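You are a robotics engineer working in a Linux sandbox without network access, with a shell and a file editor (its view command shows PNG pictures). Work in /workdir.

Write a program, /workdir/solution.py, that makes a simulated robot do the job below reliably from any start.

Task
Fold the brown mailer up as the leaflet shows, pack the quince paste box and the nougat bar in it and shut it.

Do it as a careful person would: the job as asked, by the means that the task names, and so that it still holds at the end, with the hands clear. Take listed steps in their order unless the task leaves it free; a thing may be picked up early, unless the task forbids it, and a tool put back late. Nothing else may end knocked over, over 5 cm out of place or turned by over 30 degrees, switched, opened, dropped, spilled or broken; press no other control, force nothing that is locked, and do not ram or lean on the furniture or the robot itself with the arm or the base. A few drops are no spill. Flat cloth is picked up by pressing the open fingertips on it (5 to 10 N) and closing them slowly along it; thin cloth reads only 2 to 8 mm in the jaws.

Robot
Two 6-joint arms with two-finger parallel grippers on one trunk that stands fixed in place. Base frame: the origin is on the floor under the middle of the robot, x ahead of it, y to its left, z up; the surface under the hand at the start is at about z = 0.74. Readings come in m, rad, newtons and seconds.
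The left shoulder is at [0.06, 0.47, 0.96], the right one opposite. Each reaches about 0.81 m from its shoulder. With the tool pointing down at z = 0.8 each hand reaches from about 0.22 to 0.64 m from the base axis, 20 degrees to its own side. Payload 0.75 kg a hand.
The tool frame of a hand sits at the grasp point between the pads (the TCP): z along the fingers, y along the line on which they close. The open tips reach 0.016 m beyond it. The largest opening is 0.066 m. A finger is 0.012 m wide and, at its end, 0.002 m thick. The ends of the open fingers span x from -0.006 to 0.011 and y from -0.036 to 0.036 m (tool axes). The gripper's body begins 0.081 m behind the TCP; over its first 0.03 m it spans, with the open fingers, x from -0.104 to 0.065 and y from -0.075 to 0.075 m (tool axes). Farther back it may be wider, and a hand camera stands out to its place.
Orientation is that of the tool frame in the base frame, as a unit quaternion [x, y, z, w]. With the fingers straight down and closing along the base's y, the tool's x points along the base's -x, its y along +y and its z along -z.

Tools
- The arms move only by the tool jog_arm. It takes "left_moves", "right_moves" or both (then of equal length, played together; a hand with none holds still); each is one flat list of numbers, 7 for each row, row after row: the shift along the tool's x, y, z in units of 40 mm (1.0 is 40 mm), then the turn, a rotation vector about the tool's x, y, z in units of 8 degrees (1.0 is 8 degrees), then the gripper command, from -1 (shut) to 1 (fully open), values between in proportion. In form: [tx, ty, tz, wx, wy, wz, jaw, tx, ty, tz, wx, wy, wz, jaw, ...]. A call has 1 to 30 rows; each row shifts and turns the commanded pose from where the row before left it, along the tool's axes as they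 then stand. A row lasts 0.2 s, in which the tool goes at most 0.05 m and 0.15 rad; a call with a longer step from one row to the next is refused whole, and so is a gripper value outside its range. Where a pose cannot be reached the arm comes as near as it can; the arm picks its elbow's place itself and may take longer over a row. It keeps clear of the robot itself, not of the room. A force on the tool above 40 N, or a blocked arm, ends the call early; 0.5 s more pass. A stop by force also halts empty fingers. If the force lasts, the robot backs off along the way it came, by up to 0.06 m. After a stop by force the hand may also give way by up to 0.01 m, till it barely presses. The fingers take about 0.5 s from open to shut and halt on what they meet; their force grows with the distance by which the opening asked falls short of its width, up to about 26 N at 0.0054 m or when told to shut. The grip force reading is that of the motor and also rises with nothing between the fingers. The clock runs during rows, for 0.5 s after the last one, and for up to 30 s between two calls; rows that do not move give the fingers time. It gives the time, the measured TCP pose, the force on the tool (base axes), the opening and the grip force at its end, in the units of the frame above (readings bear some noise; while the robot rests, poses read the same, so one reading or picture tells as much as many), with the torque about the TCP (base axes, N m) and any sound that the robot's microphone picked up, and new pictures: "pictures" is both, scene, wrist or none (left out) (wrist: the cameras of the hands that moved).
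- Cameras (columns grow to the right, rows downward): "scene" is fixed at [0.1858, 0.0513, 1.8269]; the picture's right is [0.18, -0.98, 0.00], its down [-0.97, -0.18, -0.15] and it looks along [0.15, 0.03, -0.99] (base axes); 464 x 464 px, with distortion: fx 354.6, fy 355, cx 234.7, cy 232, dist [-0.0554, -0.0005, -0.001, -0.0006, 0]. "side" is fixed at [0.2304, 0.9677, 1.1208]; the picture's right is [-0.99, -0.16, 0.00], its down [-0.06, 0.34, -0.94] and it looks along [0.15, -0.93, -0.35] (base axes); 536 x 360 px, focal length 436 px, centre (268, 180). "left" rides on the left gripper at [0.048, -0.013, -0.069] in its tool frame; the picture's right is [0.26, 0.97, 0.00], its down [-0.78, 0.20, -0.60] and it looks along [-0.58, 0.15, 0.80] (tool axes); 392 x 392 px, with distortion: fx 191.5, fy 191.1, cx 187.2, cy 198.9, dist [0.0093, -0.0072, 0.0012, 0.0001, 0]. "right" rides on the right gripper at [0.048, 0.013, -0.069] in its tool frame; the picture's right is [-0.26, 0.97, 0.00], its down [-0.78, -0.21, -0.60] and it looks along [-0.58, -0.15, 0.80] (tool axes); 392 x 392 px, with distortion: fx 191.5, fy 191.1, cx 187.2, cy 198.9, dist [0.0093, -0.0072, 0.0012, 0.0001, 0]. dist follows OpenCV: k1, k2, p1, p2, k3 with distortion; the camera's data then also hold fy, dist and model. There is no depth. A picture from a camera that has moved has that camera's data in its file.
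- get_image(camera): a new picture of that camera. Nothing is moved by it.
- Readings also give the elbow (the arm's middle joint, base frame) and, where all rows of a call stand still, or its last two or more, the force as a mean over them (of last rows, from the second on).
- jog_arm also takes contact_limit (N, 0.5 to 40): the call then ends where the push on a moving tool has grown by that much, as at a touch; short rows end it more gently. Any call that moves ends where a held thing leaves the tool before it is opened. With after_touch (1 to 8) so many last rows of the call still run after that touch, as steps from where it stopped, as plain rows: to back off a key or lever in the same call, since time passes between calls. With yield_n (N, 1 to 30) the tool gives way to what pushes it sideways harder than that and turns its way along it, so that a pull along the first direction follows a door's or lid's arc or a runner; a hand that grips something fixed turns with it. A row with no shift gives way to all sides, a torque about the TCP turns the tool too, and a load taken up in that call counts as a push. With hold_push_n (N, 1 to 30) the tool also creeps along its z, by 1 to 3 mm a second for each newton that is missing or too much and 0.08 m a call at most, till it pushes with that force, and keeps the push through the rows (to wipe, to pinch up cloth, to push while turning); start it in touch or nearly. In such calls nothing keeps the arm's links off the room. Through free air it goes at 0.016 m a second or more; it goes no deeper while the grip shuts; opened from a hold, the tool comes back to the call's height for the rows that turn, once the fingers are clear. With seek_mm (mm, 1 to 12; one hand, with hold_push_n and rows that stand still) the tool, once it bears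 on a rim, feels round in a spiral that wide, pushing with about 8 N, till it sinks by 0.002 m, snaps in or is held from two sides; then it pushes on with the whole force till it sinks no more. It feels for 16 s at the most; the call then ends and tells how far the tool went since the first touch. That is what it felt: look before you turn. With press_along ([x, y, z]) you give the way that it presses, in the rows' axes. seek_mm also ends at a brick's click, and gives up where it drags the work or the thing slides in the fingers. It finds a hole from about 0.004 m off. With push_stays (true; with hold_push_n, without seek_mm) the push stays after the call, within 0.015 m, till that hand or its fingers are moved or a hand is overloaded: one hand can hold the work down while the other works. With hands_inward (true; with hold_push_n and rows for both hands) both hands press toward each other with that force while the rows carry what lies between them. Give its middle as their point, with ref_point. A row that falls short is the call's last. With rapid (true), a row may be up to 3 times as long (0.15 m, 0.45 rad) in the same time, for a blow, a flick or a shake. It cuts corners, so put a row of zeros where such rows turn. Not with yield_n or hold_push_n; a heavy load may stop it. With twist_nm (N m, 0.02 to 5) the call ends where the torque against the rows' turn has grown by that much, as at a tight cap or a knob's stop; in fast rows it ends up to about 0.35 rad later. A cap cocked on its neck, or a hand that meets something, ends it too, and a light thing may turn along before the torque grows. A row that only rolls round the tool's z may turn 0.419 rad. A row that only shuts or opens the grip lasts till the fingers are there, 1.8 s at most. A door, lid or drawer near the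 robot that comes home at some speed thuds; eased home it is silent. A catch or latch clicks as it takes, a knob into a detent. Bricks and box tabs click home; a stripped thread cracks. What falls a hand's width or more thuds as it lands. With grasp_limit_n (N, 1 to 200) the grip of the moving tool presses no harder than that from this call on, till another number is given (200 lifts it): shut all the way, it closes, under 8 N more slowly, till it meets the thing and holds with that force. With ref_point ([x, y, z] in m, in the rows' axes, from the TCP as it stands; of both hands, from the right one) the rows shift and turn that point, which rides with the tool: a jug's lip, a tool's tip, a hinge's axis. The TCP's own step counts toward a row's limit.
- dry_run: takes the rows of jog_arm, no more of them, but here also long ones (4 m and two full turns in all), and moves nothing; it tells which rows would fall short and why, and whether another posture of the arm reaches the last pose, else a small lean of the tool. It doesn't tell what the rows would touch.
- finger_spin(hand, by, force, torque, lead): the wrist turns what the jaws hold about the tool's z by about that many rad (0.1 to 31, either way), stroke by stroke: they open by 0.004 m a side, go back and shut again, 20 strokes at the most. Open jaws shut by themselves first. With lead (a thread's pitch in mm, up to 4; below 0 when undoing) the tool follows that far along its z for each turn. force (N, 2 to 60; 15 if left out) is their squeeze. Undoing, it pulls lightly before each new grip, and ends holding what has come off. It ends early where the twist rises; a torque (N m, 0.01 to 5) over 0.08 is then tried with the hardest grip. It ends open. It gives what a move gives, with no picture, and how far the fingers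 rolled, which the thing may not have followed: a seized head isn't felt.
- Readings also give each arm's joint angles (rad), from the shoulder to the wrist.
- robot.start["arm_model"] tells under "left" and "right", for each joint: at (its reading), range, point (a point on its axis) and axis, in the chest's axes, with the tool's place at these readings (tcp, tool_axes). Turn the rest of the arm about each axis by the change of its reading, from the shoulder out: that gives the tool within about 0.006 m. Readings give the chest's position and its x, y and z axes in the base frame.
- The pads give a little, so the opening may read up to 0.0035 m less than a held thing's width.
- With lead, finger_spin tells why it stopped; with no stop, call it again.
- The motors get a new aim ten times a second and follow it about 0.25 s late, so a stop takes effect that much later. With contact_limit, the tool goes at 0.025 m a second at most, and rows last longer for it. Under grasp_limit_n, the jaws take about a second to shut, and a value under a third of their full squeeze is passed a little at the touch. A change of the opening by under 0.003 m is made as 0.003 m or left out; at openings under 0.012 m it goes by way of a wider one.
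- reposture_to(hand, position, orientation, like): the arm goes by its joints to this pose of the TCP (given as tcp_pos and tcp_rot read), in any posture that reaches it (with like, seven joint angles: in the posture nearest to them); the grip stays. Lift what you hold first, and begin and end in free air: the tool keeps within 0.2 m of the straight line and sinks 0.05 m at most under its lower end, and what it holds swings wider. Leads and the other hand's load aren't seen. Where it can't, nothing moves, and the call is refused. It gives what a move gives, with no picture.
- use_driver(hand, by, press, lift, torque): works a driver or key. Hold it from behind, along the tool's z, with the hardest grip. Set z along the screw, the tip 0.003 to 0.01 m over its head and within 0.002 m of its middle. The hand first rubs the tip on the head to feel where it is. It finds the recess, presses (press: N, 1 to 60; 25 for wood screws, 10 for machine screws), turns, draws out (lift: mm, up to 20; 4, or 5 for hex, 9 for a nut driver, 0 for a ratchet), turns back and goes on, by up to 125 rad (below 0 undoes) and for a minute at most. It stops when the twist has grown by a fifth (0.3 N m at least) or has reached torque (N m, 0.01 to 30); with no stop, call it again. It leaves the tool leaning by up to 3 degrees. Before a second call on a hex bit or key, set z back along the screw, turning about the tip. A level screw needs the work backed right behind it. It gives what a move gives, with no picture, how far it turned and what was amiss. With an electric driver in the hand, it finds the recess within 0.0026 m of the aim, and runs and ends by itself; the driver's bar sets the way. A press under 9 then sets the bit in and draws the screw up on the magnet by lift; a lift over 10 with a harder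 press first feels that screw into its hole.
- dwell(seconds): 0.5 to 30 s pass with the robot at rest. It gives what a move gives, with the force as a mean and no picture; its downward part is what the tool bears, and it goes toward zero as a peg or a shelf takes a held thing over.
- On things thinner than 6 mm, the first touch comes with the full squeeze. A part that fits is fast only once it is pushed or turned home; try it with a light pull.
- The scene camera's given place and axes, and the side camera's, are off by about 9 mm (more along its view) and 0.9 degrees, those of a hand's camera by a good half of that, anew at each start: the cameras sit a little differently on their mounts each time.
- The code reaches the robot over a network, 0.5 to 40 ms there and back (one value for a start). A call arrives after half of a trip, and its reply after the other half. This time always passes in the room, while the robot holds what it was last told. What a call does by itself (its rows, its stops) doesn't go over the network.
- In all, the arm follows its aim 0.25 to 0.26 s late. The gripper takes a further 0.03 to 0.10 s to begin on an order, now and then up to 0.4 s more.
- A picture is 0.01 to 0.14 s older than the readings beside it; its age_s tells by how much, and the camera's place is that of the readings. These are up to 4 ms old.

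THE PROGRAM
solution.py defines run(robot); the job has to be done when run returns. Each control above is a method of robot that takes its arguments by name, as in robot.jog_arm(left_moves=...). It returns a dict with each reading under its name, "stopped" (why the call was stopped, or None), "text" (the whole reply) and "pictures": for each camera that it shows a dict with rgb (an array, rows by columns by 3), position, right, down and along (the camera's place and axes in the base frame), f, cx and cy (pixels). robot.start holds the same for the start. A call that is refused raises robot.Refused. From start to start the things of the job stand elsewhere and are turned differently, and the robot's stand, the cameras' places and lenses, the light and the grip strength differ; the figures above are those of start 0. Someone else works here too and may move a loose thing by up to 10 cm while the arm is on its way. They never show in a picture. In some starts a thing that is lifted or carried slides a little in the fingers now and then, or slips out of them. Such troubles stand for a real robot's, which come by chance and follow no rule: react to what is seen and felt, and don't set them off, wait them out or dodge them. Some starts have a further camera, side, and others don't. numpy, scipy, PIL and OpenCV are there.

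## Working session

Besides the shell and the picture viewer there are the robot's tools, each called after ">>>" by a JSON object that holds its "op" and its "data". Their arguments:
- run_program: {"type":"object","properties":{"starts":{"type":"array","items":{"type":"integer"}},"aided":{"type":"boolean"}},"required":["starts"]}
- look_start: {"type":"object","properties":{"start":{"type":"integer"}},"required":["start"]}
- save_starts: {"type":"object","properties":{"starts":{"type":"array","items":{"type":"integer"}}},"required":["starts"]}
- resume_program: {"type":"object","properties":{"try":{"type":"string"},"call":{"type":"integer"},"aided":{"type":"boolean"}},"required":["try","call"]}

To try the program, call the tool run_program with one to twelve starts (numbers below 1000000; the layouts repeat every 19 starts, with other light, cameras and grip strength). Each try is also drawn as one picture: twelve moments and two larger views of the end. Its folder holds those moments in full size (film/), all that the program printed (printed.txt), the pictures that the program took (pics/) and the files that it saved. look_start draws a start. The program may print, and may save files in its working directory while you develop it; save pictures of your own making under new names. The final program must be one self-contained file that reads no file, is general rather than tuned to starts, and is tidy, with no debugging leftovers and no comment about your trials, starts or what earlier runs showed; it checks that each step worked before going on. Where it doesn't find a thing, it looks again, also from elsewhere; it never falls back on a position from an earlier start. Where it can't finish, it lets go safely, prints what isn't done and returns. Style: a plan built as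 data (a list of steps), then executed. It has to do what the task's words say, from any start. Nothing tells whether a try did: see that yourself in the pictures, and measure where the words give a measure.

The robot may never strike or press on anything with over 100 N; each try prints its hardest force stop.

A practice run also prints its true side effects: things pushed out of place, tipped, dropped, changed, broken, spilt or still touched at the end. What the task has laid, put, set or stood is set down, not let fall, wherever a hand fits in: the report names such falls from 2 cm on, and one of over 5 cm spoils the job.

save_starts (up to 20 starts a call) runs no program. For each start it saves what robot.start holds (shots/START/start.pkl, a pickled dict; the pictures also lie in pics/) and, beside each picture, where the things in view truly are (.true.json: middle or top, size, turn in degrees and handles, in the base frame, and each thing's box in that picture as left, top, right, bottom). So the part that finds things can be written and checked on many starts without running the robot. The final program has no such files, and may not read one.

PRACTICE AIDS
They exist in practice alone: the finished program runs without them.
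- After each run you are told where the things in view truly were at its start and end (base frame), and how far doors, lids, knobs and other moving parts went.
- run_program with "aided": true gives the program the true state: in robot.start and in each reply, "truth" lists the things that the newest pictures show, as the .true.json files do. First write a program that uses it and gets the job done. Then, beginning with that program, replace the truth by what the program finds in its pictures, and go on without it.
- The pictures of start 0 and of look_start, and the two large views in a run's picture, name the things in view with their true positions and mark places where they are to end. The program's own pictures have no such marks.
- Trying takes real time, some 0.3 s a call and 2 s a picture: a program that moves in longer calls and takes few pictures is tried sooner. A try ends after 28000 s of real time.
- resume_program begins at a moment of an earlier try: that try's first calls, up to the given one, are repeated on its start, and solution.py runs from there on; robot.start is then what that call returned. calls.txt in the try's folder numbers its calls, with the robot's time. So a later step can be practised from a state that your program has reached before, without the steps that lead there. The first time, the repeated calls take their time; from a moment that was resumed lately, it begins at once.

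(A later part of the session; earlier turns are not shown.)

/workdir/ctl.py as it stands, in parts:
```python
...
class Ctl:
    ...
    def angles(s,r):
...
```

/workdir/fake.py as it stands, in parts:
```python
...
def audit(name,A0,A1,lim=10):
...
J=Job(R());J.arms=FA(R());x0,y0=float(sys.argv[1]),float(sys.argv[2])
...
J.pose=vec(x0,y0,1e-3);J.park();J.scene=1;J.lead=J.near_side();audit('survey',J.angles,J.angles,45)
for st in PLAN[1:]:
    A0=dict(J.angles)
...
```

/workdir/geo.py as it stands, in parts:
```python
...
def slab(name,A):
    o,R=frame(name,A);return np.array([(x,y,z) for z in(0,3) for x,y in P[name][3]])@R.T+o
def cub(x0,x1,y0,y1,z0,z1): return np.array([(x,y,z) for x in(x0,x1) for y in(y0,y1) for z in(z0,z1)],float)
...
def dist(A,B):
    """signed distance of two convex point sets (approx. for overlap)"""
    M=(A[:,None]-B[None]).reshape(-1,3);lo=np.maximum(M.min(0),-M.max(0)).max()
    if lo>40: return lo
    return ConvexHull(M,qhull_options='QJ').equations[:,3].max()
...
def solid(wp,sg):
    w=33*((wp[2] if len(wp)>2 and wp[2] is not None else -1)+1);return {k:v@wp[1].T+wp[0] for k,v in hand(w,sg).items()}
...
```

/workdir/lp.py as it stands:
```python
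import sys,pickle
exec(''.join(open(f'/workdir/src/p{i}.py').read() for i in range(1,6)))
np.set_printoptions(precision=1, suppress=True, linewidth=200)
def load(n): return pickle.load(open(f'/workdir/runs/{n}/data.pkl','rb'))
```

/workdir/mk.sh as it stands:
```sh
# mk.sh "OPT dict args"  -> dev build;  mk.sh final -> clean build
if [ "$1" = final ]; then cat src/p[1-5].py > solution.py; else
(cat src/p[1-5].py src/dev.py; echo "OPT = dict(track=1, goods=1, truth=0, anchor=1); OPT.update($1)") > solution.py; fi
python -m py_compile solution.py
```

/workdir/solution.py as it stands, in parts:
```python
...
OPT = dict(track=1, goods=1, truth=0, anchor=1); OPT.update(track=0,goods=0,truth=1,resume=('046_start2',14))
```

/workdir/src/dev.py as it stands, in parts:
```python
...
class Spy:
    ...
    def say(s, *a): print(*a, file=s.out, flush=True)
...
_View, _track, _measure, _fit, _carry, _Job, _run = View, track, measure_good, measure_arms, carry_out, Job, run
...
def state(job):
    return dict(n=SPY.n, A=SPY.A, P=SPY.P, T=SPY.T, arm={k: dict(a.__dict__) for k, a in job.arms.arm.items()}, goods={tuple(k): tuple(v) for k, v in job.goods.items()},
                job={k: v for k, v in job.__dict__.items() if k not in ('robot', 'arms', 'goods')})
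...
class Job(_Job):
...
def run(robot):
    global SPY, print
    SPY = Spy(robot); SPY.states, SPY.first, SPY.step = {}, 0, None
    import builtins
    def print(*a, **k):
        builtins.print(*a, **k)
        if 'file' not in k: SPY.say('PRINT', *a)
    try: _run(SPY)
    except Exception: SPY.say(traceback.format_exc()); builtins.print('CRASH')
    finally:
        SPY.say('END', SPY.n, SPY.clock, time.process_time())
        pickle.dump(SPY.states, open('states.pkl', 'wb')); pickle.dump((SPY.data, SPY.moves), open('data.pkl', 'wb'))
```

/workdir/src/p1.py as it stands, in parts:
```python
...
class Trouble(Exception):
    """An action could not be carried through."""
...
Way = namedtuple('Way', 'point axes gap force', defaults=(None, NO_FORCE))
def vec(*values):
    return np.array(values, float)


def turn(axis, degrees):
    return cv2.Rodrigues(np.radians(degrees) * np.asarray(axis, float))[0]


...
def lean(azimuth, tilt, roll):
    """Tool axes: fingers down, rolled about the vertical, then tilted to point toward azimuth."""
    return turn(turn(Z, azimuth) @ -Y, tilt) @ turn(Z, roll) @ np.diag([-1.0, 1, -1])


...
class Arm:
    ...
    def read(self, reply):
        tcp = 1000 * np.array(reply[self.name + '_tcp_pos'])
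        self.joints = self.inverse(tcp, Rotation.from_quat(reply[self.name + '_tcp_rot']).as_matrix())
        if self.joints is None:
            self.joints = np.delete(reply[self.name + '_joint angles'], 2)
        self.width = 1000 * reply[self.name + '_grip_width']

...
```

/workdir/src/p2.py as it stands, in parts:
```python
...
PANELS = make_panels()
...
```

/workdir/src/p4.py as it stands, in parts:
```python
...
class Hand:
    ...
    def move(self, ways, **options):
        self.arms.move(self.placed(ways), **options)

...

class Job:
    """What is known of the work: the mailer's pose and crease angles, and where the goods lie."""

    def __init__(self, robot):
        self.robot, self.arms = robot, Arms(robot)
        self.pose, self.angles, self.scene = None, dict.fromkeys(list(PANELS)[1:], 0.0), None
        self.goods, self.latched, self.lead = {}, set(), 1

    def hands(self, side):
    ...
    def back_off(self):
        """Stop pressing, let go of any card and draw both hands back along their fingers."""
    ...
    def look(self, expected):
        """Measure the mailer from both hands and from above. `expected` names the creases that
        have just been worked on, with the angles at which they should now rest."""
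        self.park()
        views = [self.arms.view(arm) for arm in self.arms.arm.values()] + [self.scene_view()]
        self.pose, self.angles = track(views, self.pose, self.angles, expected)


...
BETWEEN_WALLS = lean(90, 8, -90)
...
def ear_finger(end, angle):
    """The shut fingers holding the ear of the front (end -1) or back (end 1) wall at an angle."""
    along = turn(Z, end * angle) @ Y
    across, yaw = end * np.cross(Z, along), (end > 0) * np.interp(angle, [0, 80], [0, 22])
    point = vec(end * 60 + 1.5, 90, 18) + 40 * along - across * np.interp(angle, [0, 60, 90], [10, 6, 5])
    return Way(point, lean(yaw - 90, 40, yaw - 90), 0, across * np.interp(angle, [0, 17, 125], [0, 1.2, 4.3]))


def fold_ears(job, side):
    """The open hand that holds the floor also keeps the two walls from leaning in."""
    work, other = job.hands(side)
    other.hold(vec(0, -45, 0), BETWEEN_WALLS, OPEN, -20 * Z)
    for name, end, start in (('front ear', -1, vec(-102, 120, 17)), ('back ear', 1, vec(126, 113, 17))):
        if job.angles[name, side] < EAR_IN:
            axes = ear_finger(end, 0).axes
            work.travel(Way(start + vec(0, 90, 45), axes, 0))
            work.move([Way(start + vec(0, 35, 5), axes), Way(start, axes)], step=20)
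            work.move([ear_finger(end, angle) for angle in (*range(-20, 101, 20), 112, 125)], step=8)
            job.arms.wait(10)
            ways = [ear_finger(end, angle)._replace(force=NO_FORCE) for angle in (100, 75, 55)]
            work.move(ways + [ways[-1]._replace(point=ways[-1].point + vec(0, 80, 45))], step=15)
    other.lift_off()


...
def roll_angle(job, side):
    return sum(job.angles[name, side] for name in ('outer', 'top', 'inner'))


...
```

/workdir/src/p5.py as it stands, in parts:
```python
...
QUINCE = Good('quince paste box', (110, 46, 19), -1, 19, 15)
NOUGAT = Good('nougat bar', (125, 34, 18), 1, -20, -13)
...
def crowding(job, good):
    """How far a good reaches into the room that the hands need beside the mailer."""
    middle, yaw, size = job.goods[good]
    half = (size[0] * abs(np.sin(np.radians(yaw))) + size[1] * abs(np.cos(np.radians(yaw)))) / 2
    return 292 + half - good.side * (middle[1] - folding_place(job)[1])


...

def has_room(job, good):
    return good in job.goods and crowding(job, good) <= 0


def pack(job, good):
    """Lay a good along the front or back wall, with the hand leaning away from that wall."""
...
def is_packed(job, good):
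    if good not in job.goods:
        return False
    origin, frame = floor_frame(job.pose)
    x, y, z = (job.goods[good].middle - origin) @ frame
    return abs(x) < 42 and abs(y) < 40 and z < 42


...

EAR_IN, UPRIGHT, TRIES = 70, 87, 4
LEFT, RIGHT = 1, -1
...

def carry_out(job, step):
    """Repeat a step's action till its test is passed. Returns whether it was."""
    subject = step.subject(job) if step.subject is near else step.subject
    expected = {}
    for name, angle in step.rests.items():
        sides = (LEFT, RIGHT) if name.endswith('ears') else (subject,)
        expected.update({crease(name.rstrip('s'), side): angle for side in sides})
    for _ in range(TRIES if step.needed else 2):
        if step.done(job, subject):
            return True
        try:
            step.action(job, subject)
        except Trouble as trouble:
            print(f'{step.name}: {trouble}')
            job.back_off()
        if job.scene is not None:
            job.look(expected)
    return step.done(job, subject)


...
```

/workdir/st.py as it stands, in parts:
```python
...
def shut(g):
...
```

```bash
cd /workdir; cat > lg.sh <<'E'
# lg.sh run from to : compact log
awk "/STEP $2 /,/STEP $3 |END/" runs/$1/out.txt | sed -E 's/ jog / /; s/stopped in row//; s/the commanded pose is now the( measured)?( one)?//; s/\(the readings are from after the stop\)?//' | cut -c1-${4:-130}
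E
sh lg.sh 047_start2 14 17 | sed -n '22,110p' | grep -v " rep "
```

```text
  295 650s L[1,82,30] e[0.7,-0.5,1.7] F11 w25 | iL=62
  296 652s L[3,79,19] e[3.0,-1.2,3.2] F9 w28 | oL=90
  297 654s L[3,83,20] e[2.7,0.6,4.1] F1 w25 STOP  2 (left hand): the held thing left the tool;   | tL=88 iL=75
  298 654s L[-1,82,15] e[-0.9,-0.2,-1.1] F7 w25 R[0,-43,4] e[-0.5,1.9,1.7] F28 w16 | tL=91 iL=73
  299 655s L[-1,83,15] e[-0.8,-1.1,-0.8] F11 w23 | tL=88 iL=78
  300 656s L[-1,84,15] e[-0.8,-1.6,-0.5] F11 w20 | tL=82 iL=85
  301 658s L[-1,85,16] e[-0.8,-1.6,0.2] F10 w17 | tL=76 iL=94
  302 659s L[0,89,16] e[-0.4,0.0,0.2] F2 w12 STOP  2 (left hand): the held thing left the tool;   | tL=69 iL=110
  303 660s L[0,89,16] e[-0.0,0.3,0.3] F1 w12 R[0,-43,4] e[-0.2,1.8,1.6] F36 w16 | 
  304 661s L[0,89,16] e[0.1,-0.7,0.3] F10 w8 | tL=71
  305 662s L[0,89,16] e[0.2,-0.9,2.0] F26 w8 | 
  306 663s L[0,89,15] e[0.2,-0.8,4.5] F32 w8 | tL=76 iL=105
  307 664s L[0,89,14] e[0.2,-0.7,5.4] F38 w8 HEARD click, click | tL=81 iL=100
  308 665s L[-2,90,15] e[-1.8,-0.2,4.0] F2 w8 dP[-1, 2, 0] | F=87 B=87
  309 668s L[1,90,118] e[0.6,0.9,-2.4] F4 w33 dP[-1, 2, 0] | iL=97
  310 670s R[0,-46,150] e[0.4,-1.3,-2.4] F3 w16 | 
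  311 672s R[-1,-199,197] e[-1.0,0.7,-2.6] F6 w16 | 
  312 675s L[0,89,117] e[-0.3,0.8,-2.9] F5 w60 | 
  314 677s L[0,88,75] e[-0.2,-0.0,-0.1] F2 w60 | 
  315 680s L[0,88,66] e[0.2,0.2,0.5] F9 w60 | tL=92 iL=88
  316 681s L[-1,88,151] e[-0.9,-0.0,1.4] F4 w60 dP[-2, 2, 1] | 
  317 688s L[44,197,207] e[-6.2,-18.1,-8.4] F9 w66 R[46,-215,210] e[-4.4,-0.0,-5.0] F6 w66 dP[-2, 2, 1] | 
  318 689s L[51,216,217] e[0.9,0.6,1.8] F8 w66 R[50,-216,212] e[-0.0,-1.3,-2.6] F4 w66 dP[-2, 2, 1] | 
TRUE [383. -17.  -2.] F=88 B=88 L=-47 feL=90 beL=90 oL=90 tL=91 iL=88 feR=76 beR=80 wR=10
STEP 15 raise a side wall call 323 t=690
  324 697s L[8,70,159] e[8.2,24.8,8.6] F9 w16 | 
  325 699s L[0,45,150] e[0.1,0.0,-0.3] F10 w16 | 
  326 700s L[0,44,11] e[0.4,-0.5,-0.5] F3 w16 | 
  327 702s L[0,45,4] e[0.1,-0.4,1.7] F31 w16 | 
  328 706s R[0,-199,152] e[0.4,0.1,-1.0] F3 w66 | 
  329 708s R[0,-197,14] e[-0.4,-0.1,-0.2] F3 w66 | 
  330 711s R[1,-190,4] e[1.1,-1.8,2.1] F23 w66 | 
  331 715s R[2,-158,59] e[1.8,-1.2,3.1] F7 w66 | iR=52 tR=9
  332 718s R[0,-199,45] e[-0.3,-1.5,0.7] F7 w66 | iR=23 tR=-0
  333 719s R[1,-199,165] e[0.8,-1.7,0.8] F3 w66 | 
  334 721s L[1,45,152] e[0.7,0.0,0.2] F4 w16 | 
  335 728s L[43,190,207] e[-6.8,-25.0,-7.7] F8 w66 R[49,-216,215] e[-0.6,-0.7,0.5] F6 w66 | 
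  336 729s L[52,215,216] e[1.6,-0.5,0.6] F8 w66 R[49,-216,215] e[-0.8,-0.8,0.5] F6 w66 | 
TRUE [382. -16.  -2.] F=88 B=88 L=-47 feL=90 beL=90 oL=90 tL=91 iL=88 feR=76 beR=80 wR=10 iR=23
STEP 16 roll a side wall in call 341 t=731
  342 738s L[6,69,159] e[6.3,23.9,8.5] F7 w16 | 
  343 739s L[0,46,149] e[-0.1,1.0,-1.1] F10 w16 | 
  344 741s L[-1,44,10] e[-0.9,-1.0,-1.8] F4 w16 | 
  345 742s L[0,43,4] e[-0.4,-1.5,1.6] F31 w16 | 
  346 746s R[-1,-250,84] e[-0.6,-0.0,-0.1] F2 w0 | 
  347 747s R[1,-239,9] e[0.8,0.3,1.4] F4 w0 | 
  348 748s R[0,-214,3] e[0.4,0.9,-0.6] F5 w0 | 
  349 750s R[-1,-203,26] e[-0.5,1.5,-0.1] F3 w0 | iR=31 tR=4 oR=5
  350 751s R[1,-188,47] e[0.6,1.8,0.9] F5 w0 | iR=40 tR=8 oR=10
  351 753s R[1,-167,67] e[1.3,0.7,0.2] F6 w0 | iR=46 tR=11 oR=21
  352 755s R[2,-146,82] e[1.9,0.9,1.6] F3 w0 | iR=60 tR=14 oR=27
  353 756s R[1,-125,84] e[1.2,1.1,0.7] F5 w10 | iR=82
  354 758s R[0,-105,78] e[0.4,0.9,-1.6] F6 w18 | iR=102 tR=11 oR=25 feR=78
  355 759s R[-4,-90,67] e[-4.2,-0.2,-6.9] F6 w21 | iR=53 tR=-0 oR=8
  356 760s R[-3,-88,56] e[-2.8,-3.6,-9.0] F6 w24 | 
  357 761s R[-1,-89,47] e[-1.4,-4.6,-8.8] F4 w24 | feR=80 F=91
  358 762s R[-2,-97,37] e[-1.7,-11.1,-11.3] F3 w20 | 
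  359 771s dwe | 
  360 772s R[-1,-92,34] e[-0.7,-7.7,-6.2] F6 w20 | 
  361 773s R[0,-88,28] e[0.4,-3.4,-3.0] F7 w20 | 
  362 774s R[2,-83,28] e[1.5,-0.2,-0.3] F7 w25 | beR=83 feR=82
  363 776s R[2,-79,17] e[1.8,1.2,0.7] F6 w30 | 
  364 776s R[1,-84,15] e[1.1,-1.2,-0.6] F9 w25 | 
  365 777s R[1,-85,15] e[1.5,-0.8,-1.0] F9 w22 | 
  366 778s R[2,-85,15] e[1.9,0.2,-1.0] F8 w19 | 
  367 779s R[1,-88,15] e[1.4,-0.7,-1.0] F8 w16 | 
  368 780s R[1,-90,16] e[1.1,-1.1,-0.4] F8 w12 | 
  369 782s R[2,-91,16] e[1.6,-0.7,-0.1] F5 w2 | beR=87 feR=87
  370 782s R[2,-92,15] e[1.6,-1.7,0.8] F19 w2 | B=90
  371 783s R[1,-93,13] e[1.3,-3.0,2.2] F31 w2 | beR=84 feR=84
  372 784s R[1,-93,13] e[1.3,-3.0,4.1] F32 w2 | 
  373 786s R[1,-93,13] e[1.0,-3.1,2.1] F3 w2 | 
  374 788s R[3,-91,121] e[3.1,-2.0,0.8] F3 w33 | beR=80 feR=78
  375 790s L[2,45,154] e[1.5,-0.0,2.0] F3 w16 | 
  376 792s L[0,199,200] e[0.0,-0.5,-0.2] F7 w16 | 
  377 796s R[0,-89,120] e[0.3,-1.2,0.0] F8 w60 | 
  379 798s R[0,-88,75] e[0.2,-0.1,-0.2] F1 w60 | 
  380 800s R[-2,-90,61] e[-2.1,-2.4,-5.3] F6 w60 | 
  381 801s R[0,-88,149] e[0.2,-0.4,-1.3] F4 w60 | 
  382 808s L[47,214,212] e[-2.5,-1.2,-3.1] F4 w66 R[43,-198,206] e[-7.1,17.3,-9.4] F7 w66 | 
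  383 810s L[52,215,213] e[1.7,0.0,-2.4] F6 w66 R[50,-217,215] e[0.3,-1.6,-0.2] F7 w66 | 
```

```bash
cd /workdir; sh lg.sh 046_start2 10 12 | grep -v " rep "; sed -n '/^def solid/,/^def dist/p' geo.py | cut -c1-200 | head -30
```

```text
STEP 10 fold the ears in call 190 t=389
  191 396s R[9,-70,160] e[8.9,-24.7,10.0] F7 w66 | B=91
  192 397s R[0,-45,149] e[0.3,-0.4,-0.7] F7 w66 | 
  193 399s R[-1,-44,12] e[-1.5,1.2,-0.4] F2 w66 | F=88 B=87
  194 400s R[-1,-44,4] e[-1.2,1.1,1.7] F29 w66 | 
  195 403s L[-102,210,62] e[0.1,-0.2,0.1] F3 w0 | 
  196 404s L[-102,121,16] e[0.3,1.0,-1.4] F5 w0 | 
  197 409s L[-27,68,17] e[-3.7,-2.8,-0.9] F6 w0 | feL=133
  198 419s dwe | 
  199 422s L[-28,199,63] e[0.9,0.4,-0.3] F6 w0 | feL=79
  200 424s L[126,204,61] e[0.2,0.9,-1.2] F8 w0 | 
  201 426s L[126,113,15] e[-0.4,0.4,-2.1] F8 w0 | 
  202 431s L[27,69,20] e[1.5,-1.8,1.7] F8 w0 | feL=81 beL=131 B=82
  203 442s dwe | beL=134
  204 444s L[32,198,64] e[0.1,-0.2,0.6] F7 w0 | feL=79 beL=80
  205 447s R[1,-44,153] e[1.1,1.3,0.9] F3 w66 | 
  206 453s L[52,215,219] e[1.6,0.5,3.6] F2 w66 R[43,-191,205] e[-6.7,24.2,-10.0] F7 w66 | 
  207 455s L[52,215,219] e[1.7,0.3,4.2] F2 w66 R[51,-216,214] e[0.8,-0.7,-0.9] F6 w66 | 
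TRUE [386. -18.  -3.] F=86 B=82 L=-48 feL=79 beL=80 feR=-32 beR=-44 wR=10
STEP 11 fold the ears in call 212 t=456
  213 463s L[5,66,157] e[5.2,20.8,6.9] F11 w66 | 
  214 464s L[0,45,149] e[0.0,0.3,-1.3] F10 w66 | 
  215 466s L[-1,45,11] e[-1.2,-0.3,-1.0] F3 w66 | 
  216 467s L[-1,44,4] e[-0.9,-0.7,1.6] F26 w66 | 
  217 470s R[-102,-211,63] e[-0.4,-1.0,0.5] F2 w0 | 
  218 472s R[-102,-120,18] e[-0.4,-0.3,0.6] F5 w0 | 
  219 476s R[-26,-68,18] e[-3.4,3.0,0.5] F6 w0 | feR=133
  220 487s dwe | 
  221 490s R[-31,-199,63] e[-1.5,-0.4,-0.4] F6 w0 | feR=79
  222 492s R[125,-203,62] e[-0.8,0.0,0.4] F6 w0 | 
  223 493s R[125,-114,18] e[-0.7,-1.0,1.1] F7 w0 | 
  224 498s R[28,-68,22] e[2.0,2.7,3.6] F6 w0 | beR=132
  225 509s dwe | beR=135
  226 512s R[32,-199,64] e[-0.7,-0.8,1.0] F6 w0 | beR=80 feR=76
  227 514s L[0,45,152] e[0.4,0.2,-0.4] F5 w66 | 
  228 521s L[44,190,207] e[-6.4,-24.8,-8.4] F9 w66 R[52,-216,221] e[2.5,-1.3,6.2] F2 w66 | 
  229 522s L[52,214,215] e[1.6,-0.6,0.2] F8 w66 R[53,-216,222] e[2.6,-1.1,6.7] F3 w66 | 
TRUE [386. -18.  -3.] F=86 B=81 L=-48 feL=79 beL=79 feR=76 beR=80 wR=10
STEP 12 set the walls upright call 234 t=524
def solid(wp,sg):
    w=33*((wp[2] if len(wp)>2 and wp[2] is not None else -1)+1);return {k:v@wp[1].T+wp[0] for k,v in hand(w,sg).items()}
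def joints(h,wp,c,M=np.eye(3)):
    R=M@wp[1];return kin.ik(h,np.array([*c[:2],.74])+M@np.array(wp[0],float)/1000-R@[.0035,0,.0137],R)
def check(A,left=None,right=None,c=(.37,0),lim=8):
    W={k:slab(k,A) for k in P};W['deck']=cub(-400,180-c[0]*1000,-700,700,33,94);W['table']=cub(-160,600,-700,700,-30,0)
    out=[];Hs={}
    for h,wp,sg in(('left',left,1),('right',right,-1)):
        if wp is None: continue
        Hs[h]=solid(wp,sg);q=joints(h,wp,c)
        out.append(f"{h[0].upper()}:"+('UNREACH' if q is None else f"m{np.degrees(kin.margin(q)):.0f} q3={np.degrees(q[2]):.0f} q456={np.round(np.degrees(q[3:])).astype(int).tolist()}"))
        for k,v in Hs[h].items():
            for n,b in W.items():
                d=dist(v,b)
                if d<lim: out.append(f"{k}/{n}={d:.0f}")
    if len(Hs)==2:
        d=min((dist(a,b),k,n) for k,a in Hs['left'].items() for n,b in Hs['right'].items());out.append(f"hands {d[1]}/{d[2]}={d[0]:.0f}")
    return ' '.join(out)
def draw(A,left=None,right=None,c=(.37,0),views=((180,25),(90,0),(180,89)),s=0.9,size=400):
    S=[(slab(k,A),(110,160,200)) for k in P]
    for wp,sg,col in((left,1,(200,120,100)),(right,-1,(110,190,110))):
        if wp is not None: S+=[(v,col) for v in solid(wp,sg).values()]
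    ims=[]
    for az,el in views:
        a,e=np.radians([az,el]);f=np.array([np.cos(a)*np.cos(e),np.sin(a)*np.cos(e),np.sin(e)]);r=np.array([-np.sin(a),np.cos(a),0]);u=np.cross(f,r)
        im=np.full((size,size,3),255,np.uint8);Z=np.full((size,size),-1e9);yy,xx=np.mgrid[:size,:size];ID=np.zeros((size,size),int);k=0
        for V,col in S:
            V=V-[40,0,80];Q=np.c_[V@r*s+size/2,size/2-V@u*s,V@f];hl=ConvexHull(Q,qhull_options='QJ');k+=1
            for t,eq in zip(hl.simplices,hl.equations):
                if eq[2]<1e-3: continue
```

```bash
cd /workdir; cat > te1.py <<'E'
exec(open('lp.py').read())
import geo
def wp(w): return (w.point,w.axes,w.gap/33-1)
H=geo.solid((vec(0,-45,2),BETWEEN_WALLS,1),-1)
def ear(end,angle,yaw,tilt=40,r=40,z=18,roll=None):
    along = turn(Z, end * angle) @ Y
    across = end * np.cross(Z, along)
    point = vec(end * 60 + 1.5, 90, z) + r * along - across * 5
    return Way(point, lean(end*yaw - 90, tilt, end*(yaw if roll is None else roll) - 90), 0)
for end,nm,wall in((-1,'fearL','front'),(1,'bearL','back')):
  for angle,yaw,tilt,r in((125,22*(end>0),40,40),(135,22*(end>0),40,40),(135,15,40,40),(138,22,40,40),(138,30,40,40),(138,22,45,42),(142,30,45,42),(138,35,35,42)):
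    w=ear(end,angle,yaw,tilt,r);S=geo.solid(wp(w),1)
    A=dict(front=88,back=87,lid=-48,fearL=80,bearL=80 if end>0 else -45,fearR=-32,bearR=-45)
    for a in range(175,100,-1):
        A[nm]=a
        if min(geo.dist(v,geo.slab(nm,A)) for v in S.values())<0.3: break
    W={k:geo.slab(k,A) for k in geo.P if k!=nm};W['deck']=geo.cub(-400,180-369,-700,700,33,94)
    d=sorted((round(geo.dist(v,b)),k+'/'+n) for k,v in S.items() for n,b in W.items())[:3]
    dh=min((round(geo.dist(a_,b)),k+'|'+n) for k,a_ in S.items() for n,b in H.items())
    print(nm,angle,yaw,tilt,r,'ear',a,w.point,d,dh)
E
python te1.py
```

```text
fearL 125 0 40 40 ear 139 [-22.866  71.153  18.   ] [(7, 'f-/front'), (11, 'f+/floor'), (11, 'f-/floor')] (44, 'dummy|cam')
fearL 135 0 40 40 ear 155 [-26.68   65.251  18.   ] [(2, 'f-/front'), (11, 'f+/floor'), (11, 'f-/floor')] (55, 'f+|cam')
fearL 135 15 40 40 ear 145 [-26.68   65.251  18.   ] [(6, 'rail/wingL'), (9, 'f-/front'), (11, 'f+/floor')] (55, 'f+|cam')
fearL 138 22 40 40 ear 145 [-28.019  63.62   18.   ] [(-3, 'rail/wingL'), (10, 'f-/front'), (11, 'f+/floor')] (53, 'f+|cam')
fearL 138 30 40 40 ear 141 [-28.019  63.62   18.   ] [(-7, 'rail/wingL'), (2, 'rail/lid'), (9, 'rail/back')] (49, 'f+|cam')
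fearL 138 22 45 42 ear 140 [-26.681  62.134  18.   ] [(-6, 'rail/wingL'), (4, 'rail/bearL'), (11, 'f+/floor')] (52, 'f+|cam')
fearL 142 30 45 42 ear 145 [-28.702  59.982  18.   ] [(-13, 'rail/wingL'), (-2, 'rail/lid'), (3, 'rail/bearL')] (50, 'f+|cam')
fearL 138 35 35 42 ear 142 [-26.681  62.134  18.   ] [(-3, 'rail/lid'), (2, 'rail/wingL'), (12, 'f+/floor')] (39, 'f+|cam')
bearL 125 22 40 40 ear 130 [25.866 71.153 18.   ] [(-6, 'f-/fearL'), (11, 'f+/floor'), (11, 'f-/floor')] (61, 'f-|cam')
bearL 135 22 40 40 ear 144 [29.68  65.251 18.   ] [(-6, 'f-/fearL'), (9, 'f+/back'), (9, 'f+/lid')] (55, 'f-|cam')
bearL 135 15 40 40 ear 150 [29.68  65.251 18.   ] [(-1, 'f-/fearL'), (1, 'rail/wingL'), (6, 'f+/back')] (55, 'f-|cam')
bearL 138 22 40 40 ear 150 [31.019 63.62  18.   ] [(-5, 'f-/fearL'), (8, 'f+/back'), (8, 'f+/lid')] (53, 'f-|cam')
bearL 138 30 40 40 ear 144 [31.019 63.62  18.   ] [(-5, 'f-/fearL'), (9, 'f+/back'), (10, 'f+/lid')] (49, 'f-|cam')
bearL 138 22 45 42 ear 144 [29.681 62.134 18.   ] [(-9, 'f-/fearL'), (10, 'f+/back'), (10, 'f+/lid')] (52, 'f-|cam')
bearL 142 30 45 42 ear 148 [31.702 59.982 18.   ] [(-9, 'f-/fearL'), (6, 'rail/fearL'), (6, 'rail/front')] (50, 'f-|cam')
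bearL 138 35 35 42 ear 146 [29.681 62.134 18.   ] [(3, 'f-/fearL'), (9, 'cam/fearL'), (10, 'f+/back')] (39, 'f-|cam')
```

```bash
cd /workdir
python - <<'E'
s=open('src/p4.py').read()
s=s.replace("across, yaw = end * np.cross(Z, along), (end > 0) * np.interp(angle, [0, 80], [0, 22])","across, yaw = end * np.cross(Z, along), np.interp(angle, [0, 80], [0, 22 if end > 0 else -6])")
s=s.replace("[0, 17, 125], [0, 1.2, 4.3]","[0, 17, 134], [0, 1.2, 5]").replace("(*range(-20, 101, 20), 112, 125)","(*range(-20, 121, 20), 134)")
s=s.replace("for angle in (100, 75, 55)]\n            work.move(ways + [ways[-1]._replace(point=ways[-1].point + vec(0, 80, 45))]","for angle in (110, 85, 62)]\n            work.move(ways + [ways[-1]._replace(point=ways[-1].point + vec(0, 80, 45))]")
open('src/p4.py','w').write(s)
s=open('src/p5.py').read()
s=s.replace('''def has_room(job, good):
    return good in job.goods and crowding(job, good) <= 0


''','').replace('''    middle, yaw, size = job.goods[good]
    half''','''    if good not in job.goods:
        return np.inf
    middle, yaw, size = job.goods[good]
    half''')
s=s[:s.index("EAR_IN, UPRIGHT, TRIES")]+'''EAR_IN, UPRIGHT, TRIES = 81, 87, 4
LEFT, RIGHT, NEAR = 1, -1, 'near'

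# action and lack are called with the job and the subject; lack tells how much is missing of the
# step's result. After two attempts a lack of `slack` is accepted. rests gives the angles at which
# the creases that the action works on should come to rest. The steps in `needs` are checked, and
# repeated if need be, before each attempt.
Step = namedtuple('Step', 'name action subject lack slack rests needs', defaults=(0, {}, ()))


def crease(name, side):
    return name if name in PANELS else (name, side)


def short_of(least):
    """By how many degrees the named creases are bent too little."""
    return lambda job, side: max(angle - job.angles[crease(name, side)] for name, angle in least.items())


def astray(job, place):
    return max(abs(job.pose[:2] - place(job)).max() - 8, 2 * (abs(job.pose[2]) - 4.5))


def walls_leaning(job, side):
    return 0 if job.latched else short_of({'front': UPRIGHT, 'back': UPRIGHT})(job, side)


def flap_flat(job, side):
    return 17 - roll_angle(job, side)


def wall_loose(job, side):
    return side not in job.latched or abs(job.angles['outer', side] - 90) > 8


def unpacked(job, good):
    return not is_packed(job, good)


ROOM = [Step('make room beside the mailer', make_room, good, crowding) for good in (QUINCE, NOUGAT)]
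TO_FLAT_PLACE, TO_FOLDING_PLACE, TO_PACKING_PLACE = (
    Step('slide the mailer into place', drag, place, astray, 4) for place in (flat_place, folding_place, packing_place))
WING_RAISED = Step('raise a wing', pry_wing, NEAR, lambda job, side: min(6 - job.angles['wing', side], 8 - job.angles['back']),
                   1, {'wing': 11}, [TO_FLAT_PLACE])
FRONT_RAISED = Step('raise the front wall', pry_front_wall, NEAR, short_of({'front': 19}), 4, {'front': 26},
                    [TO_FOLDING_PLACE])
EARS_IN = {side: Step('fold the ears in', fold_ears, side, short_of({'front ear': EAR_IN, 'back ear': EAR_IN}), 7,
                      {'front ear': 85, 'back ear': 85}, [TO_FOLDING_PLACE]) for side in (LEFT, RIGHT)}
WALLS_UPRIGHT = Step('set the walls upright', square_walls, NEAR, walls_leaning, 4, {'front': 90, 'back': 91})
SIDE_RAISED = {side: Step('raise a side wall', pry_side_wall, side, flap_flat, 3, {'outer': 0, 'top': 0, 'inner': 23},
                          [TO_FOLDING_PLACE]) for side in (LEFT, RIGHT)}

PLAN = [
    Step('find the flat mailer', calibrate, None, lambda job, _: job.scene is None),
    *ROOM,
    Step('lift the back wall', lift_back_wall, NEAR, short_of({'back': 34}), 6, {'back': 47, 'lid': 0, 'wing': 10},
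         [TO_FLAT_PLACE, WING_RAISED]),
    Step('fold the front wall up', fold_front_wall, NEAR, short_of({'front': 83}), 4, {'front': 90, 'front ears': -25},
         [TO_FOLDING_PLACE, FRONT_RAISED]),
    Step('fold the back wall up', fold_back_wall, NEAR, short_of({'back': 84}), 4,
         {'back': 92, 'lid': -48, 'back ears': -44}, [TO_FOLDING_PLACE]),
    *EARS_IN.values(),
    *[Step('roll a side wall in', roll_side_wall, side, wall_loose, 0,
           {'outer': 90, 'top': 90, 'inner': 90, 'front ear': 90, 'back ear': 90},
           [TO_FOLDING_PLACE, EARS_IN[side], WALLS_UPRIGHT, SIDE_RAISED[side]]) for side in (LEFT, RIGHT)],
    *[Step('fold a wing in', fold_wing, side, short_of({'wing': 87}), 3, {'wing': 92}, [TO_FOLDING_PLACE])
      for side in (LEFT, RIGHT)],
    Step('pack the quince paste box', pack, QUINCE, unpacked, needs=[TO_PACKING_PLACE]),
    Step('pack the nougat bar', pack, NOUGAT, unpacked),
    Step('fold the tuck flap', crease_tuck, LEFT, short_of({'lid': -5, 'tuck': 40}), 5, {'lid': 12, 'tuck': 49}),
    Step('shut the lid', shut_lid, LEFT, short_of({'lid': 86}), 0, {'lid': 91, 'tuck': 88}),
]


def carry_out(job, step):
    """Repeat a step's action till its result is seen."""
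    subject = job.lead if step.subject == NEAR else step.subject
    expected = {}
    for name, angle in step.rests.items():
        sides = (LEFT, RIGHT) if name.endswith('ears') else (subject,)
        expected.update({crease(name.rstrip('s'), side): angle for side in sides})
    attempts = 0
    while step.lack(job, subject) > (step.slack if attempts >= 2 else 0):
        if attempts == TRIES:
            raise Trouble(f'{TRIES} attempts to {step.name} have failed')
        attempts += 1
        for need in step.needs:
            carry_out(job, need)
        try:
            step.action(job, subject)
        except Trouble as trouble:
            print(f'{step.name}: {trouble}')
            job.back_off()
        if job.scene is not None:
            job.look(expected)


def run(robot):
    job = Job(robot)
    for index, step in enumerate(PLAN):
        try:
            carry_out(job, step)
        except Trouble as trouble:
            job.back_off()
            print(f'Stopped: {trouble}. Not done: ' + '; '.join(each.name for each in PLAN[index:]))
            return
    print('The mailer is folded, packed and shut.')
'''
open('src/p5.py','w').write(s)
s=open('src/dev.py').read()
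old=s[s.index("def carry_out"):s.index("class Job")]
s=s.replace(old,'''def carry_out(job, step):
    if step not in PLAN or SPY.depth:
        if step.lack(job, job.lead if step.subject == NEAR else step.subject) > 0: SPY.say(f'NEED {step.name} call {SPY.n}')
        return _carry(job, step)
    i = PLAN.index(step); SPY.step = (i, step.name)
    if i < SPY.first or i > OPT.get('last', 99): return
    SPY.states[i] = pickle.dumps(state(job)); SPY.say(f'STEP {i} {step.name} call {SPY.n} t={SPY.clock:.0f}')
    SPY.depth = 1; _carry(job, step); SPY.depth = 0
''').replace("SPY.step = {}, 0, None","SPY.step, SPY.depth = {}, 0, None, 0")
open('src/dev.py','w').write(s)
s=open('fake.py').read()
old=s[s.index("for st in PLAN[1:]"):]
s=s.replace(old,'''def wrap(st):
    def act(j,sub):
        A0=dict(j.angles);st.action(j,sub);j.pending=(st.name,A0)
        if st.action is fold_ears: j.angles.update(front=83,back=82)
    return st._replace(action=act,needs=[wrap(n) for n in st.needs])
_look=look
def look2(e): _look(e);audit(*J.pending,J.angles)
J.look=look2
for st in PLAN[1:]: carry_out(J,wrap(st))
print(J.arms.t,J.arms.calls)
''')
open('fake.py','w').write(s)
E
python fake.py 346 109 4 6,6 2>&1 | cut -c1-170; sh mk.sh "track=0,goods=0,truth=1"
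```

```text
survey                           t=76 reach 584 margin 12 lf+/goods(38,0.55) rf-/goods(38,0.55) lbody/leaf(40,0.51) rdummy/deck(41,0.42) rdummy/leaf(41,0.92)
lift the back wall               t=204 reach 564 margin 12 rf-/lid(-32,0.47) rf+/lid(-24,0.45) rf-/tuck(-22,0.47) rrail/tuck(-11,0.47) rcam/wingR(-7,0.45)
raise the front wall             t=257 reach 553 margin 18 hands(6,'f+|rail',0.54)
fold the back wall up            t=353 reach 593 margin 9
fold the ears in                 t=418 reach 546 margin 14 lrail/deck(7,0.32)
set the walls upright            t=524 reach 546 margin 16 hands(2,'dummy|body',0.39)
roll a side wall in              t=639 reach 546 margin 20 hands(1,'rail|cam',0.5)
roll a side wall in              t=754 reach 537 margin 21 hands(1,'cam|rail',0.51)
1054.7999999999997 332
```

>>> {"op": "run_program", "data": {"starts": [3,14], "aided": true}}

```text
start 3: the program ran to its end; ended at 833 s after 405 calls; force stops 4, the hardest at 47 N; side effects: none; picture: runs/048_start3/film.png
truly, at the start (base frame, m): brown mailer middle [0.292, 0.019, 0.741], turned -89.0 degrees; quince paste box middle [0.309, -0.386, 0.749], turned 25.0 degrees; brown mailer inside top [0.296, 0.019, 0.743], turned -89.0 degrees; nougat bar middle [0.342, 0.415, 0.749], turned 145.0 degrees; brown mailer right outer wall middle [0.293, -0.106, 0.741], turned to -0.0 degrees (shut 90.0, open 0.0); brown mailer right wall top middle [0.293, -0.141, 0.741], turned to 0.0 degrees (shut 90.0, open 0.0); brown mailer right back ear middle [0.38, -0.095, 0.741], turned to 0.0 degrees (shut 90.0, open 0.0); brown mailer right inner wall middle [0.294, -0.175, 0.741], turned to 0.0 degrees (shut 90.0, open 0.0); brown mailer right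 front ear middle [0.206, -0.097, 0.741], turned to -0.0 degrees (shut 90.0, open 0.0); brown mailer left back ear middle [0.377, 0.135, 0.741], turned to 0.0 degrees (shut 90.0, open 0.0); brown mailer left inner wall middle [0.29, 0.213, 0.741], turned to 0.0 degrees (shut 90.0, open 0.0); brown mailer left wall top middle [0.29, 0.179, 0.741], turned to 0.0 degrees (shut 90.0, open 0.0); brown mailer right lid wing middle [0.468, -0.084, 0.741], turned to 0.0 degrees (shut 90.0, open 0.0); brown mailer back wall middle [0.38, 0.02, 0.741], turned to -0.0 degrees (shut 90.0, open 0.0); brown mailer left outer wall middle [0.291, 0.144, 0.741], turned to -0.0 degrees (shut 90.0, open 0.0); brown mailer left lid wing middle [0.466, 0.126, 0.741], turned to 0.0 degrees (shut 90.0, open 0.0)
truly, at the end (base frame, m): brown mailer middle [0.369, 0.016, 0.741], turned -89.0 degrees; quince paste box middle [0.309, -0.386, 0.749], turned 25.0 degrees; brown mailer inside top [0.373, 0.016, 0.743], turned -89.0 degrees; nougat bar middle [0.342, 0.415, 0.749], turned 145.0 degrees; brown mailer left lid wing middle [0.465, 0.122, 0.843], turned to 9.8 degrees (shut 90.0, open 0.0); brown mailer right lid wing middle [0.472, -0.088, 0.841], turned to 0.3 degrees (shut 90.0, open 0.0); brown mailer left inner wall middle [0.367, 0.124, 0.817], turned to 29.0 degrees (shut 90.0, open 0.0); brown mailer left wall top middle [0.367, 0.148, 0.793], turned to 58.1 degrees (shut 90.0, open 0.0); brown mailer right inner wall middle [0.373, -0.178, 0.742], turned to 0.0 degrees (shut 90.0, open 0.0); brown mailer right back ear middle [0.404, -0.076, 0.772], turned to 83.8 degrees (shut 90.0, open 0.0); brown mailer left outer wall middle [0.367, 0.129, 0.766], turned to 50.5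 degrees (shut 90.0, open 0.0); brown mailer left back ear middle [0.4, 0.107, 0.772], turned to 89.1 degrees (shut 90.0, open 0.0); brown mailer right wall top middle [0.372, -0.144, 0.742], turned to 0.0 degrees (shut 90.0, open 0.0); brown mailer right front ear middle [0.339, -0.078, 0.772], turned to 83.9 degrees (shut 90.0, open 0.0); brown mailer left front ear middle [0.335, 0.107, 0.772], turned to 85.0 degrees (shut 90.0, open 0.0); brown mailer right outer wall middle [0.372, -0.109, 0.742], turned to 0.2 degrees (shut 90.0, open 0.0)
truly, parts that move: brown mailer right outer wall turns from 90 (shut) to 0 (open) degrees: -0 at the start, -0 to 0.3 on the way, 0.2 at the end; brown mailer right wall top turns from 90 (shut) to 0 (open) degrees: 0 at the start, -0.1 to 0 on the way, 0 at the end; brown mailer right back ear turns from 90 (shut) to 0 (open) degrees: 0 at the start, -44.3 to 144 on the way, 83.8 at the end; brown mailer right inner wall turns from 90 (shut) to 0 (open) degrees: 0 at the start, -0.1 to 0 on the way, 0 at the end; brown mailer right front ear turns from 90 (shut) to 0 (open) degrees: -0 at the start, -57.7 to 145.2 on the way, 83.9 at the end; brown mailer left back ear turns from 90 (shut) to 0 (open) degrees: 0 at the start, -78.8 to 150 on the way, 89.1 at the end; brown mailer left inner wall turns from 90 (shut) to 0 (open) degrees: 0 at the start, 0 to 57.6 on the way, 29 at the end; brown mailer left wall top turns from 90 (shut) to 0 (open) degrees: 0 at the start, 0 to 100 on the way, 58.1 at the end
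roll a side wall in: stopped in row 3 (left hand): the force on the tool passed its limit at 41 N (the readings are from after the stop); the commanded pose is now the measured one
roll a side wall in: stopped in row 2 (left hand): the force on the tool passed its limit at 40 N (the readings are from after the stop); the commanded pose is now the measured one
roll a side wall in: stopped in row 2 (left hand): the force on the tool passed its limit at 44 N (the readings are from after the stop); the commanded pose is now the measured one
roll a side wall in: stopped in row 2 (left hand): the force on the tool passed its limit at 47 N (the readings are from after the stop); the commanded pose is now the measured one
Stopped: 4 attempts to roll a side wall in have failed. Not done: roll a side wall in; roll a side wall in; fold a wing in; fold a wing in; pack the quince paste box; pack the nougat bar; fold the tuck flap; shut the lid

start 14: the program ran to its end; ended at 988 s after 493 calls; force stops 4, the hardest at 51 N; side effects: none; picture: runs/048_start14/film.png
truly, at the start (base frame, m): brown mailer middle [0.298, -0.08, 0.741], turned -90.0 degrees; quince paste box middle [0.308, -0.459, 0.749], turned 47.0 degrees; brown mailer inside top [0.302, -0.08, 0.743], turned -90.0 degrees; nougat bar middle [0.355, 0.318, 0.749], turned 179.0 degrees; brown mailer left back ear middle [0.385, 0.035, 0.741], turned to 0.0 degrees (shut 90.0, open 0.0); brown mailer left outer wall middle [0.298, 0.045, 0.741], turned to -0.0 degrees (shut 90.0, open 0.0); brown mailer left wall top middle [0.298, 0.08, 0.741], turned to 0.0 degrees (shut 90.0, open 0.0); brown mailer left inner wall middle [0.298, 0.114, 0.741], turned to 0.0 degrees (shut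 90.0, open 0.0); brown mailer back wall middle [0.386, -0.08, 0.741], turned to -0.0 degrees (shut 90.0, open 0.0); brown mailer left lid wing middle [0.473, 0.025, 0.741], turned to 0.0 degrees (shut 90.0, open 0.0); brown mailer left front ear middle [0.211, 0.035, 0.741], turned to -0.0 degrees (shut 90.0, open 0.0); brown mailer lid middle [0.472, -0.08, 0.741], turned to -0.0 degrees (shut 90.0, open 0.0); brown mailer front wall middle [0.21, -0.08, 0.741], turned to 0.0 degrees (shut 90.0, open 0.0); brown mailer right back ear middle [0.385, -0.195, 0.741], turned to 0.0 degrees (shut 90.0, open 0.0); brown mailer tuck flap middle [0.555, -0.08, 0.741], turned to -0.0 degrees (shut 90.0, open 0.0); brown mailer right outer wall middle [0.298, -0.205, 0.741], turned to -0.0 degrees (shut 90.0, open 0.0)
truly, at the end (base frame, m): brown mailer middle [0.382, 0.021, 0.741], turned -89.0 degrees; quince paste box middle [0.308, -0.459, 0.749], turned 47.0 degrees; brown mailer inside top [0.386, 0.021, 0.743], turned -89.0 degrees; nougat bar middle [0.355, 0.318, 0.749], turned 179.0 degrees; brown mailer right lid wing middle [0.485, -0.082, 0.842], turned to 9.3 degrees (shut 90.0, open 0.0); brown mailer left lid wing middle [0.482, 0.128, 0.839], turned to 0.3 degrees (shut 90.0, open 0.0); brown mailer left wall top middle [0.379, 0.154, 0.793], turned to 52.9 degrees (shut 90.0, open 0.0); brown mailer left inner wall middle [0.38, 0.125, 0.808], turned to 54.4 degrees (shut 90.0, open 0.0); brown mailer left outer wall middle [0.38, 0.134, 0.766], turned to 49.7 degrees (shut 90.0, open 0.0); brown mailer left back ear middle [0.413, 0.112, 0.773], turned to 87.3 degrees (shut 90.0, open 0.0); brown mailer right back ear middle [0.419, -0.077, 0.773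], turned to 70.1 degrees (shut 90.0, open 0.0); brown mailer right inner wall middle [0.387, -0.173, 0.742], turned to 0.5 degrees (shut 90.0, open 0.0); brown mailer right wall top middle [0.386, -0.139, 0.742], turned to 0.6 degrees (shut 90.0, open 0.0); brown mailer left front ear middle [0.348, 0.112, 0.772], turned to 84.9 degrees (shut 90.0, open 0.0); brown mailer right front ear middle [0.351, -0.078, 0.772], turned to 72.0 degrees (shut 90.0, open 0.0); brown mailer right outer wall middle [0.385, -0.104, 0.742], turned to 0.0 degrees (shut 90.0, open 0.0)
truly, parts that move: brown mailer left back ear turns from 90 (shut) to 0 (open) degrees: 0 at the start, -44.1 to 147.2 on the way, 87.3 at the end; brown mailer left outer wall turns from 90 (shut) to 0 (open) degrees: -0 at the start, -0.1 to 90 on the way, 49.7 at the end; brown mailer left wall top turns from 90 (shut) to 0 (open) degrees: 0 at the start, -0.2 to 98.5 on the way, 52.9 at the end; brown mailer left inner wall turns from 90 (shut) to 0 (open) degrees: 0 at the start, -0.1 to 115.4 on the way, 54.4 at the end; brown mailer back wall turns from 90 (shut) to 0 (open) degrees: -0 at the start, -0.1 to 162.8 on the way, 87.5 at the end; brown mailer left lid wing turns from 90 (shut) to 0 (open) degrees: 0 at the start, 0 to 0.5 on the way, 0.3 at the end; brown mailer left front ear turns from 90 (shut) to 0 (open) degrees: -0 at the start, -54.9 to 142.6 on the way, 84.9 at the end; brown mailer lid turns from 90 (shut) to 0 (open) degrees: -0 at the start, -89.4 to 0.1 on the way, -48.5 at the end
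raise the front wall: a hand fell short of its place
fold the back wall up: the right hand cannot reach its place
roll a side wall in: stopped in row 4 (left hand): the force on the tool passed its limit at 40 N (the readings are from after the stop); the commanded pose is now the measured one
roll a side wall in: stopped in row 2 (left hand): the force on the tool passed its limit at 40 N (the readings are from after the stop); the commanded pose is now the measured one
roll a side wall in: stopped in row 2 (left hand): the force on the tool passed its limit at 40 N (the readings are from after the stop); the commanded pose is now the measured one
roll a side wall in: stopped in row 2 (left hand): the force on the tool passed its limit at 51 N (the readings are from after the stop); the commanded pose is now the measured one
Stopped: 4 attempts to roll a side wall in have failed. Not done: roll a side wall in; roll a side wall in; fold a wing in; fold a wing in; pack the quince paste box; pack the nougat bar; fold the tuck flap; shut the lid
```

```bash
cd /workdir; sh lg.sh 048_start3 8 9 | grep -v " rep " | awk '/tL=[4-9][0-9]/{f=1} f' | head -24; grep -E "STEP|NEED|TRUE|PRINT" runs/048_start14/out.txt | cut -c1-120 | tail -n +6
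```

```text
  301 656s L[0,77,72] e[0.0,-7.2,15.7] F22 w22 | iL=43 tL=83 oL=86
  302 658s L[0,76,71] e[0.2,-9.3,22.9] F27 w21 | iL=36 tL=89
  303 666s dwe | iL=31 tL=93
  304 667s L[1,74,67] e[0.9,-10.7,26.9] F30 w21 | iL=36 tL=99 oL=89
  305 669s L[1,73,63] e[1.1,-11.8,32.1] F35 w18 | iL=47
  306 670s L[1,69,62] e[1.4,-13.7,34.2] F38 w26 | iL=51
  307 671s L[1,67,62] e[0.9,-13.9,46.4] F6 w29 STOP  3 (left hand): the force on the tool passed its limit at 41 N (the readings |
PRINT roll a side wall in:  3 (left hand): the force on the tool passed its limit at 41 N ; 
  308 674s L[-2,74,179] e[0.4,1.0,-3.7] F4 w43 dP[-2, 6, -1] | iL=28 B=90
  309 674s L[-1,73,186] e[1.3,0.3,-3.6] F4 w43 dP[-2, 6, -1] | 
  310 677s R[-1,-63,119] e[0.7,-1.2,-3.7] F4 w30 dP[-3, 4, -1] | feR=84 tL=58
  311 678s R[0,-64,186] e[1.5,-1.4,-3.6] F3 w30 dP[-3, 4, -1] | oL=50 feL=86
  312 685s L[52,216,211] e[1.8,0.7,-3.7] F7 w66 R[43,-193,209] e[-6.7,21.9,-5.6] F7 w66 dP[-3, 4, -1] | 
  313 686s L[52,216,211] e[1.6,0.9,-3.8] F7 w66 R[50,-214,212] e[0.0,0.6,-3.2] F8 w66 dP[-3, 4, -1] | 
TRUE [370.  16.   1.] F=89 B=90 L=-48 feL=86 beL=89 wL=10 oL=50 tL=58 iL=28 feR=84 beR=84
  319 694s R[8,-71,159] e[7.6,-25.6,8.6] F9 w16 | 
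  320 696s R[0,-46,149] e[0.2,-0.9,-0.8] F9 w16 | 
  321 697s R[-1,-46,11] e[-1.0,-1.0,-0.6] F4 w16 | 
  322 699s R[-1,-46,4] e[-0.6,-0.8,1.7] F32 w16 | 
  323 702s L[-1,250,83] e[-1.5,0.7,-0.5] F3 w0 | 
  324 703s L[0,239,11] e[0.1,-0.4,3.0] F5 w0 | 
  325 705s L[1,214,5] e[0.6,-0.2,0.9] F6 w0 | 
  326 706s L[-1,203,26] e[-0.6,-1.4,0.1] F5 w0 | 
  327 708s L[-2,188,48] e[-1.5,-2.5,1.0] F3 w0 | 
TRUE [298. -80.   0.] 
STEP 3 lift the back wall call 72 t=145
NEED slide the mailer into place call 72
TRUE [325. -17.  -1.] 
NEED raise a wing call 83
TRUE [326. -19.  -1.] wR=13
TRUE [324. -19.  -2.] B=46 wR=9
STEP 4 fold the front wall up call 122 t=246
NEED slide the mailer into place call 122
TRUE [381. -16.  -4.] B=41 wR=9
NEED raise the front wall call 133
PRINT raise the front wall: a hand fell short of its place
TRUE [425.  10.  14.] F=10 B=42 wR=10
NEED slide the mailer into place call 153
TRUE [379.   9.   9.] F=10 B=41 wR=10
TRUE [374.  10.   8.] F=10 B=41 wR=10
TRUE [382.  11.   6.] F=10 B=41 wR=10
TRUE [384.  10.   6.] F=29 B=41 wR=10
TRUE [385.   9.   7.] F=92 B=41 feL=-29 feR=-29 wR=10
STEP 5 fold the back wall up call 222 t=437
NEED slide the mailer into place call 222
TRUE [375.   9.   6.] F=91 B=41 feL=-29 feR=-29 wR=10
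TRUE [377.   9.   5.] F=91 B=41 feL=-29 feR=-29 wR=10
PRINT fold the back wall up: the right hand cannot reach its place
TRUE [377.   9.   5.] F=91 B=41 feL=-29 feR=-29 wR=10
NEED slide the mailer into place call 258
TRUE [375.  10.   4.] F=91 B=41 feL=-29 feR=-29 wR=10
TRUE [381.  14.   3.] F=91 B=95 L=-50 feL=-29 beL=-44 feR=-29 beR=-44 wR=9
STEP 6 fold the ears in call 290 t=561
TRUE [380.  13.   3.] F=85 B=82 L=-50 feL=85 beL=87 feR=-29 beR=-44 wR=9
STEP 7 fold the ears in call 312 t=629
TRUE [380.  13.   3.] F=85 B=78 L=-50 feL=85 beL=87 feR=86 beR=86 wR=9
STEP 8 roll a side wall in call 334 t=696
NEED set the walls upright call 334
TRUE [380.  12.   3.] F=92 B=92 L=-47 feL=85 beL=87 feR=86 beR=86 wR=9
NEED raise a side wall call 356
TRUE [380.  13.   3.] F=92 B=91 L=-47 feL=85 beL=87 iL=27 feR=86 beR=86 wR=9
PRINT roll a side wall in: stopped in row 4 (left hand): the force on the tool passed its limit at 40 N (the readings ar
TRUE [378.  21.   1.] F=88 B=89 L=-48 feL=85 beL=87 oL=49 tL=45 iL=62 feR=72 beR=70 wR=9
PRINT roll a side wall in: stopped in row 2 (left hand): the force on the tool passed its limit at 40 N (the readings ar
TRUE [378.  21.   1.] F=88 B=88 L=-48 feL=85 beL=87 oL=50 tL=53 iL=54 feR=72 beR=70 wR=9
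PRINT roll a side wall in: stopped in row 2 (left hand): the force on the tool passed its limit at 40 N (the readings ar
TRUE [382.  21.   2.] F=88 B=87 L=-48 feL=85 beL=87 oL=50 tL=53 iL=53 feR=72 beR=70 wR=9
PRINT roll a side wall in: stopped in row 2 (left hand): the force on the tool passed its limit at 51 N (the readings ar
TRUE [382.  21.   1.] F=88 B=88 L=-48 feL=85 beL=87 oL=50 tL=53 iL=54 feR=72 beR=70 wR=9
PRINT Stopped: 4 attempts to roll a side wall in have failed. Not done: roll a side wall in; roll a side wall in; fold a
```

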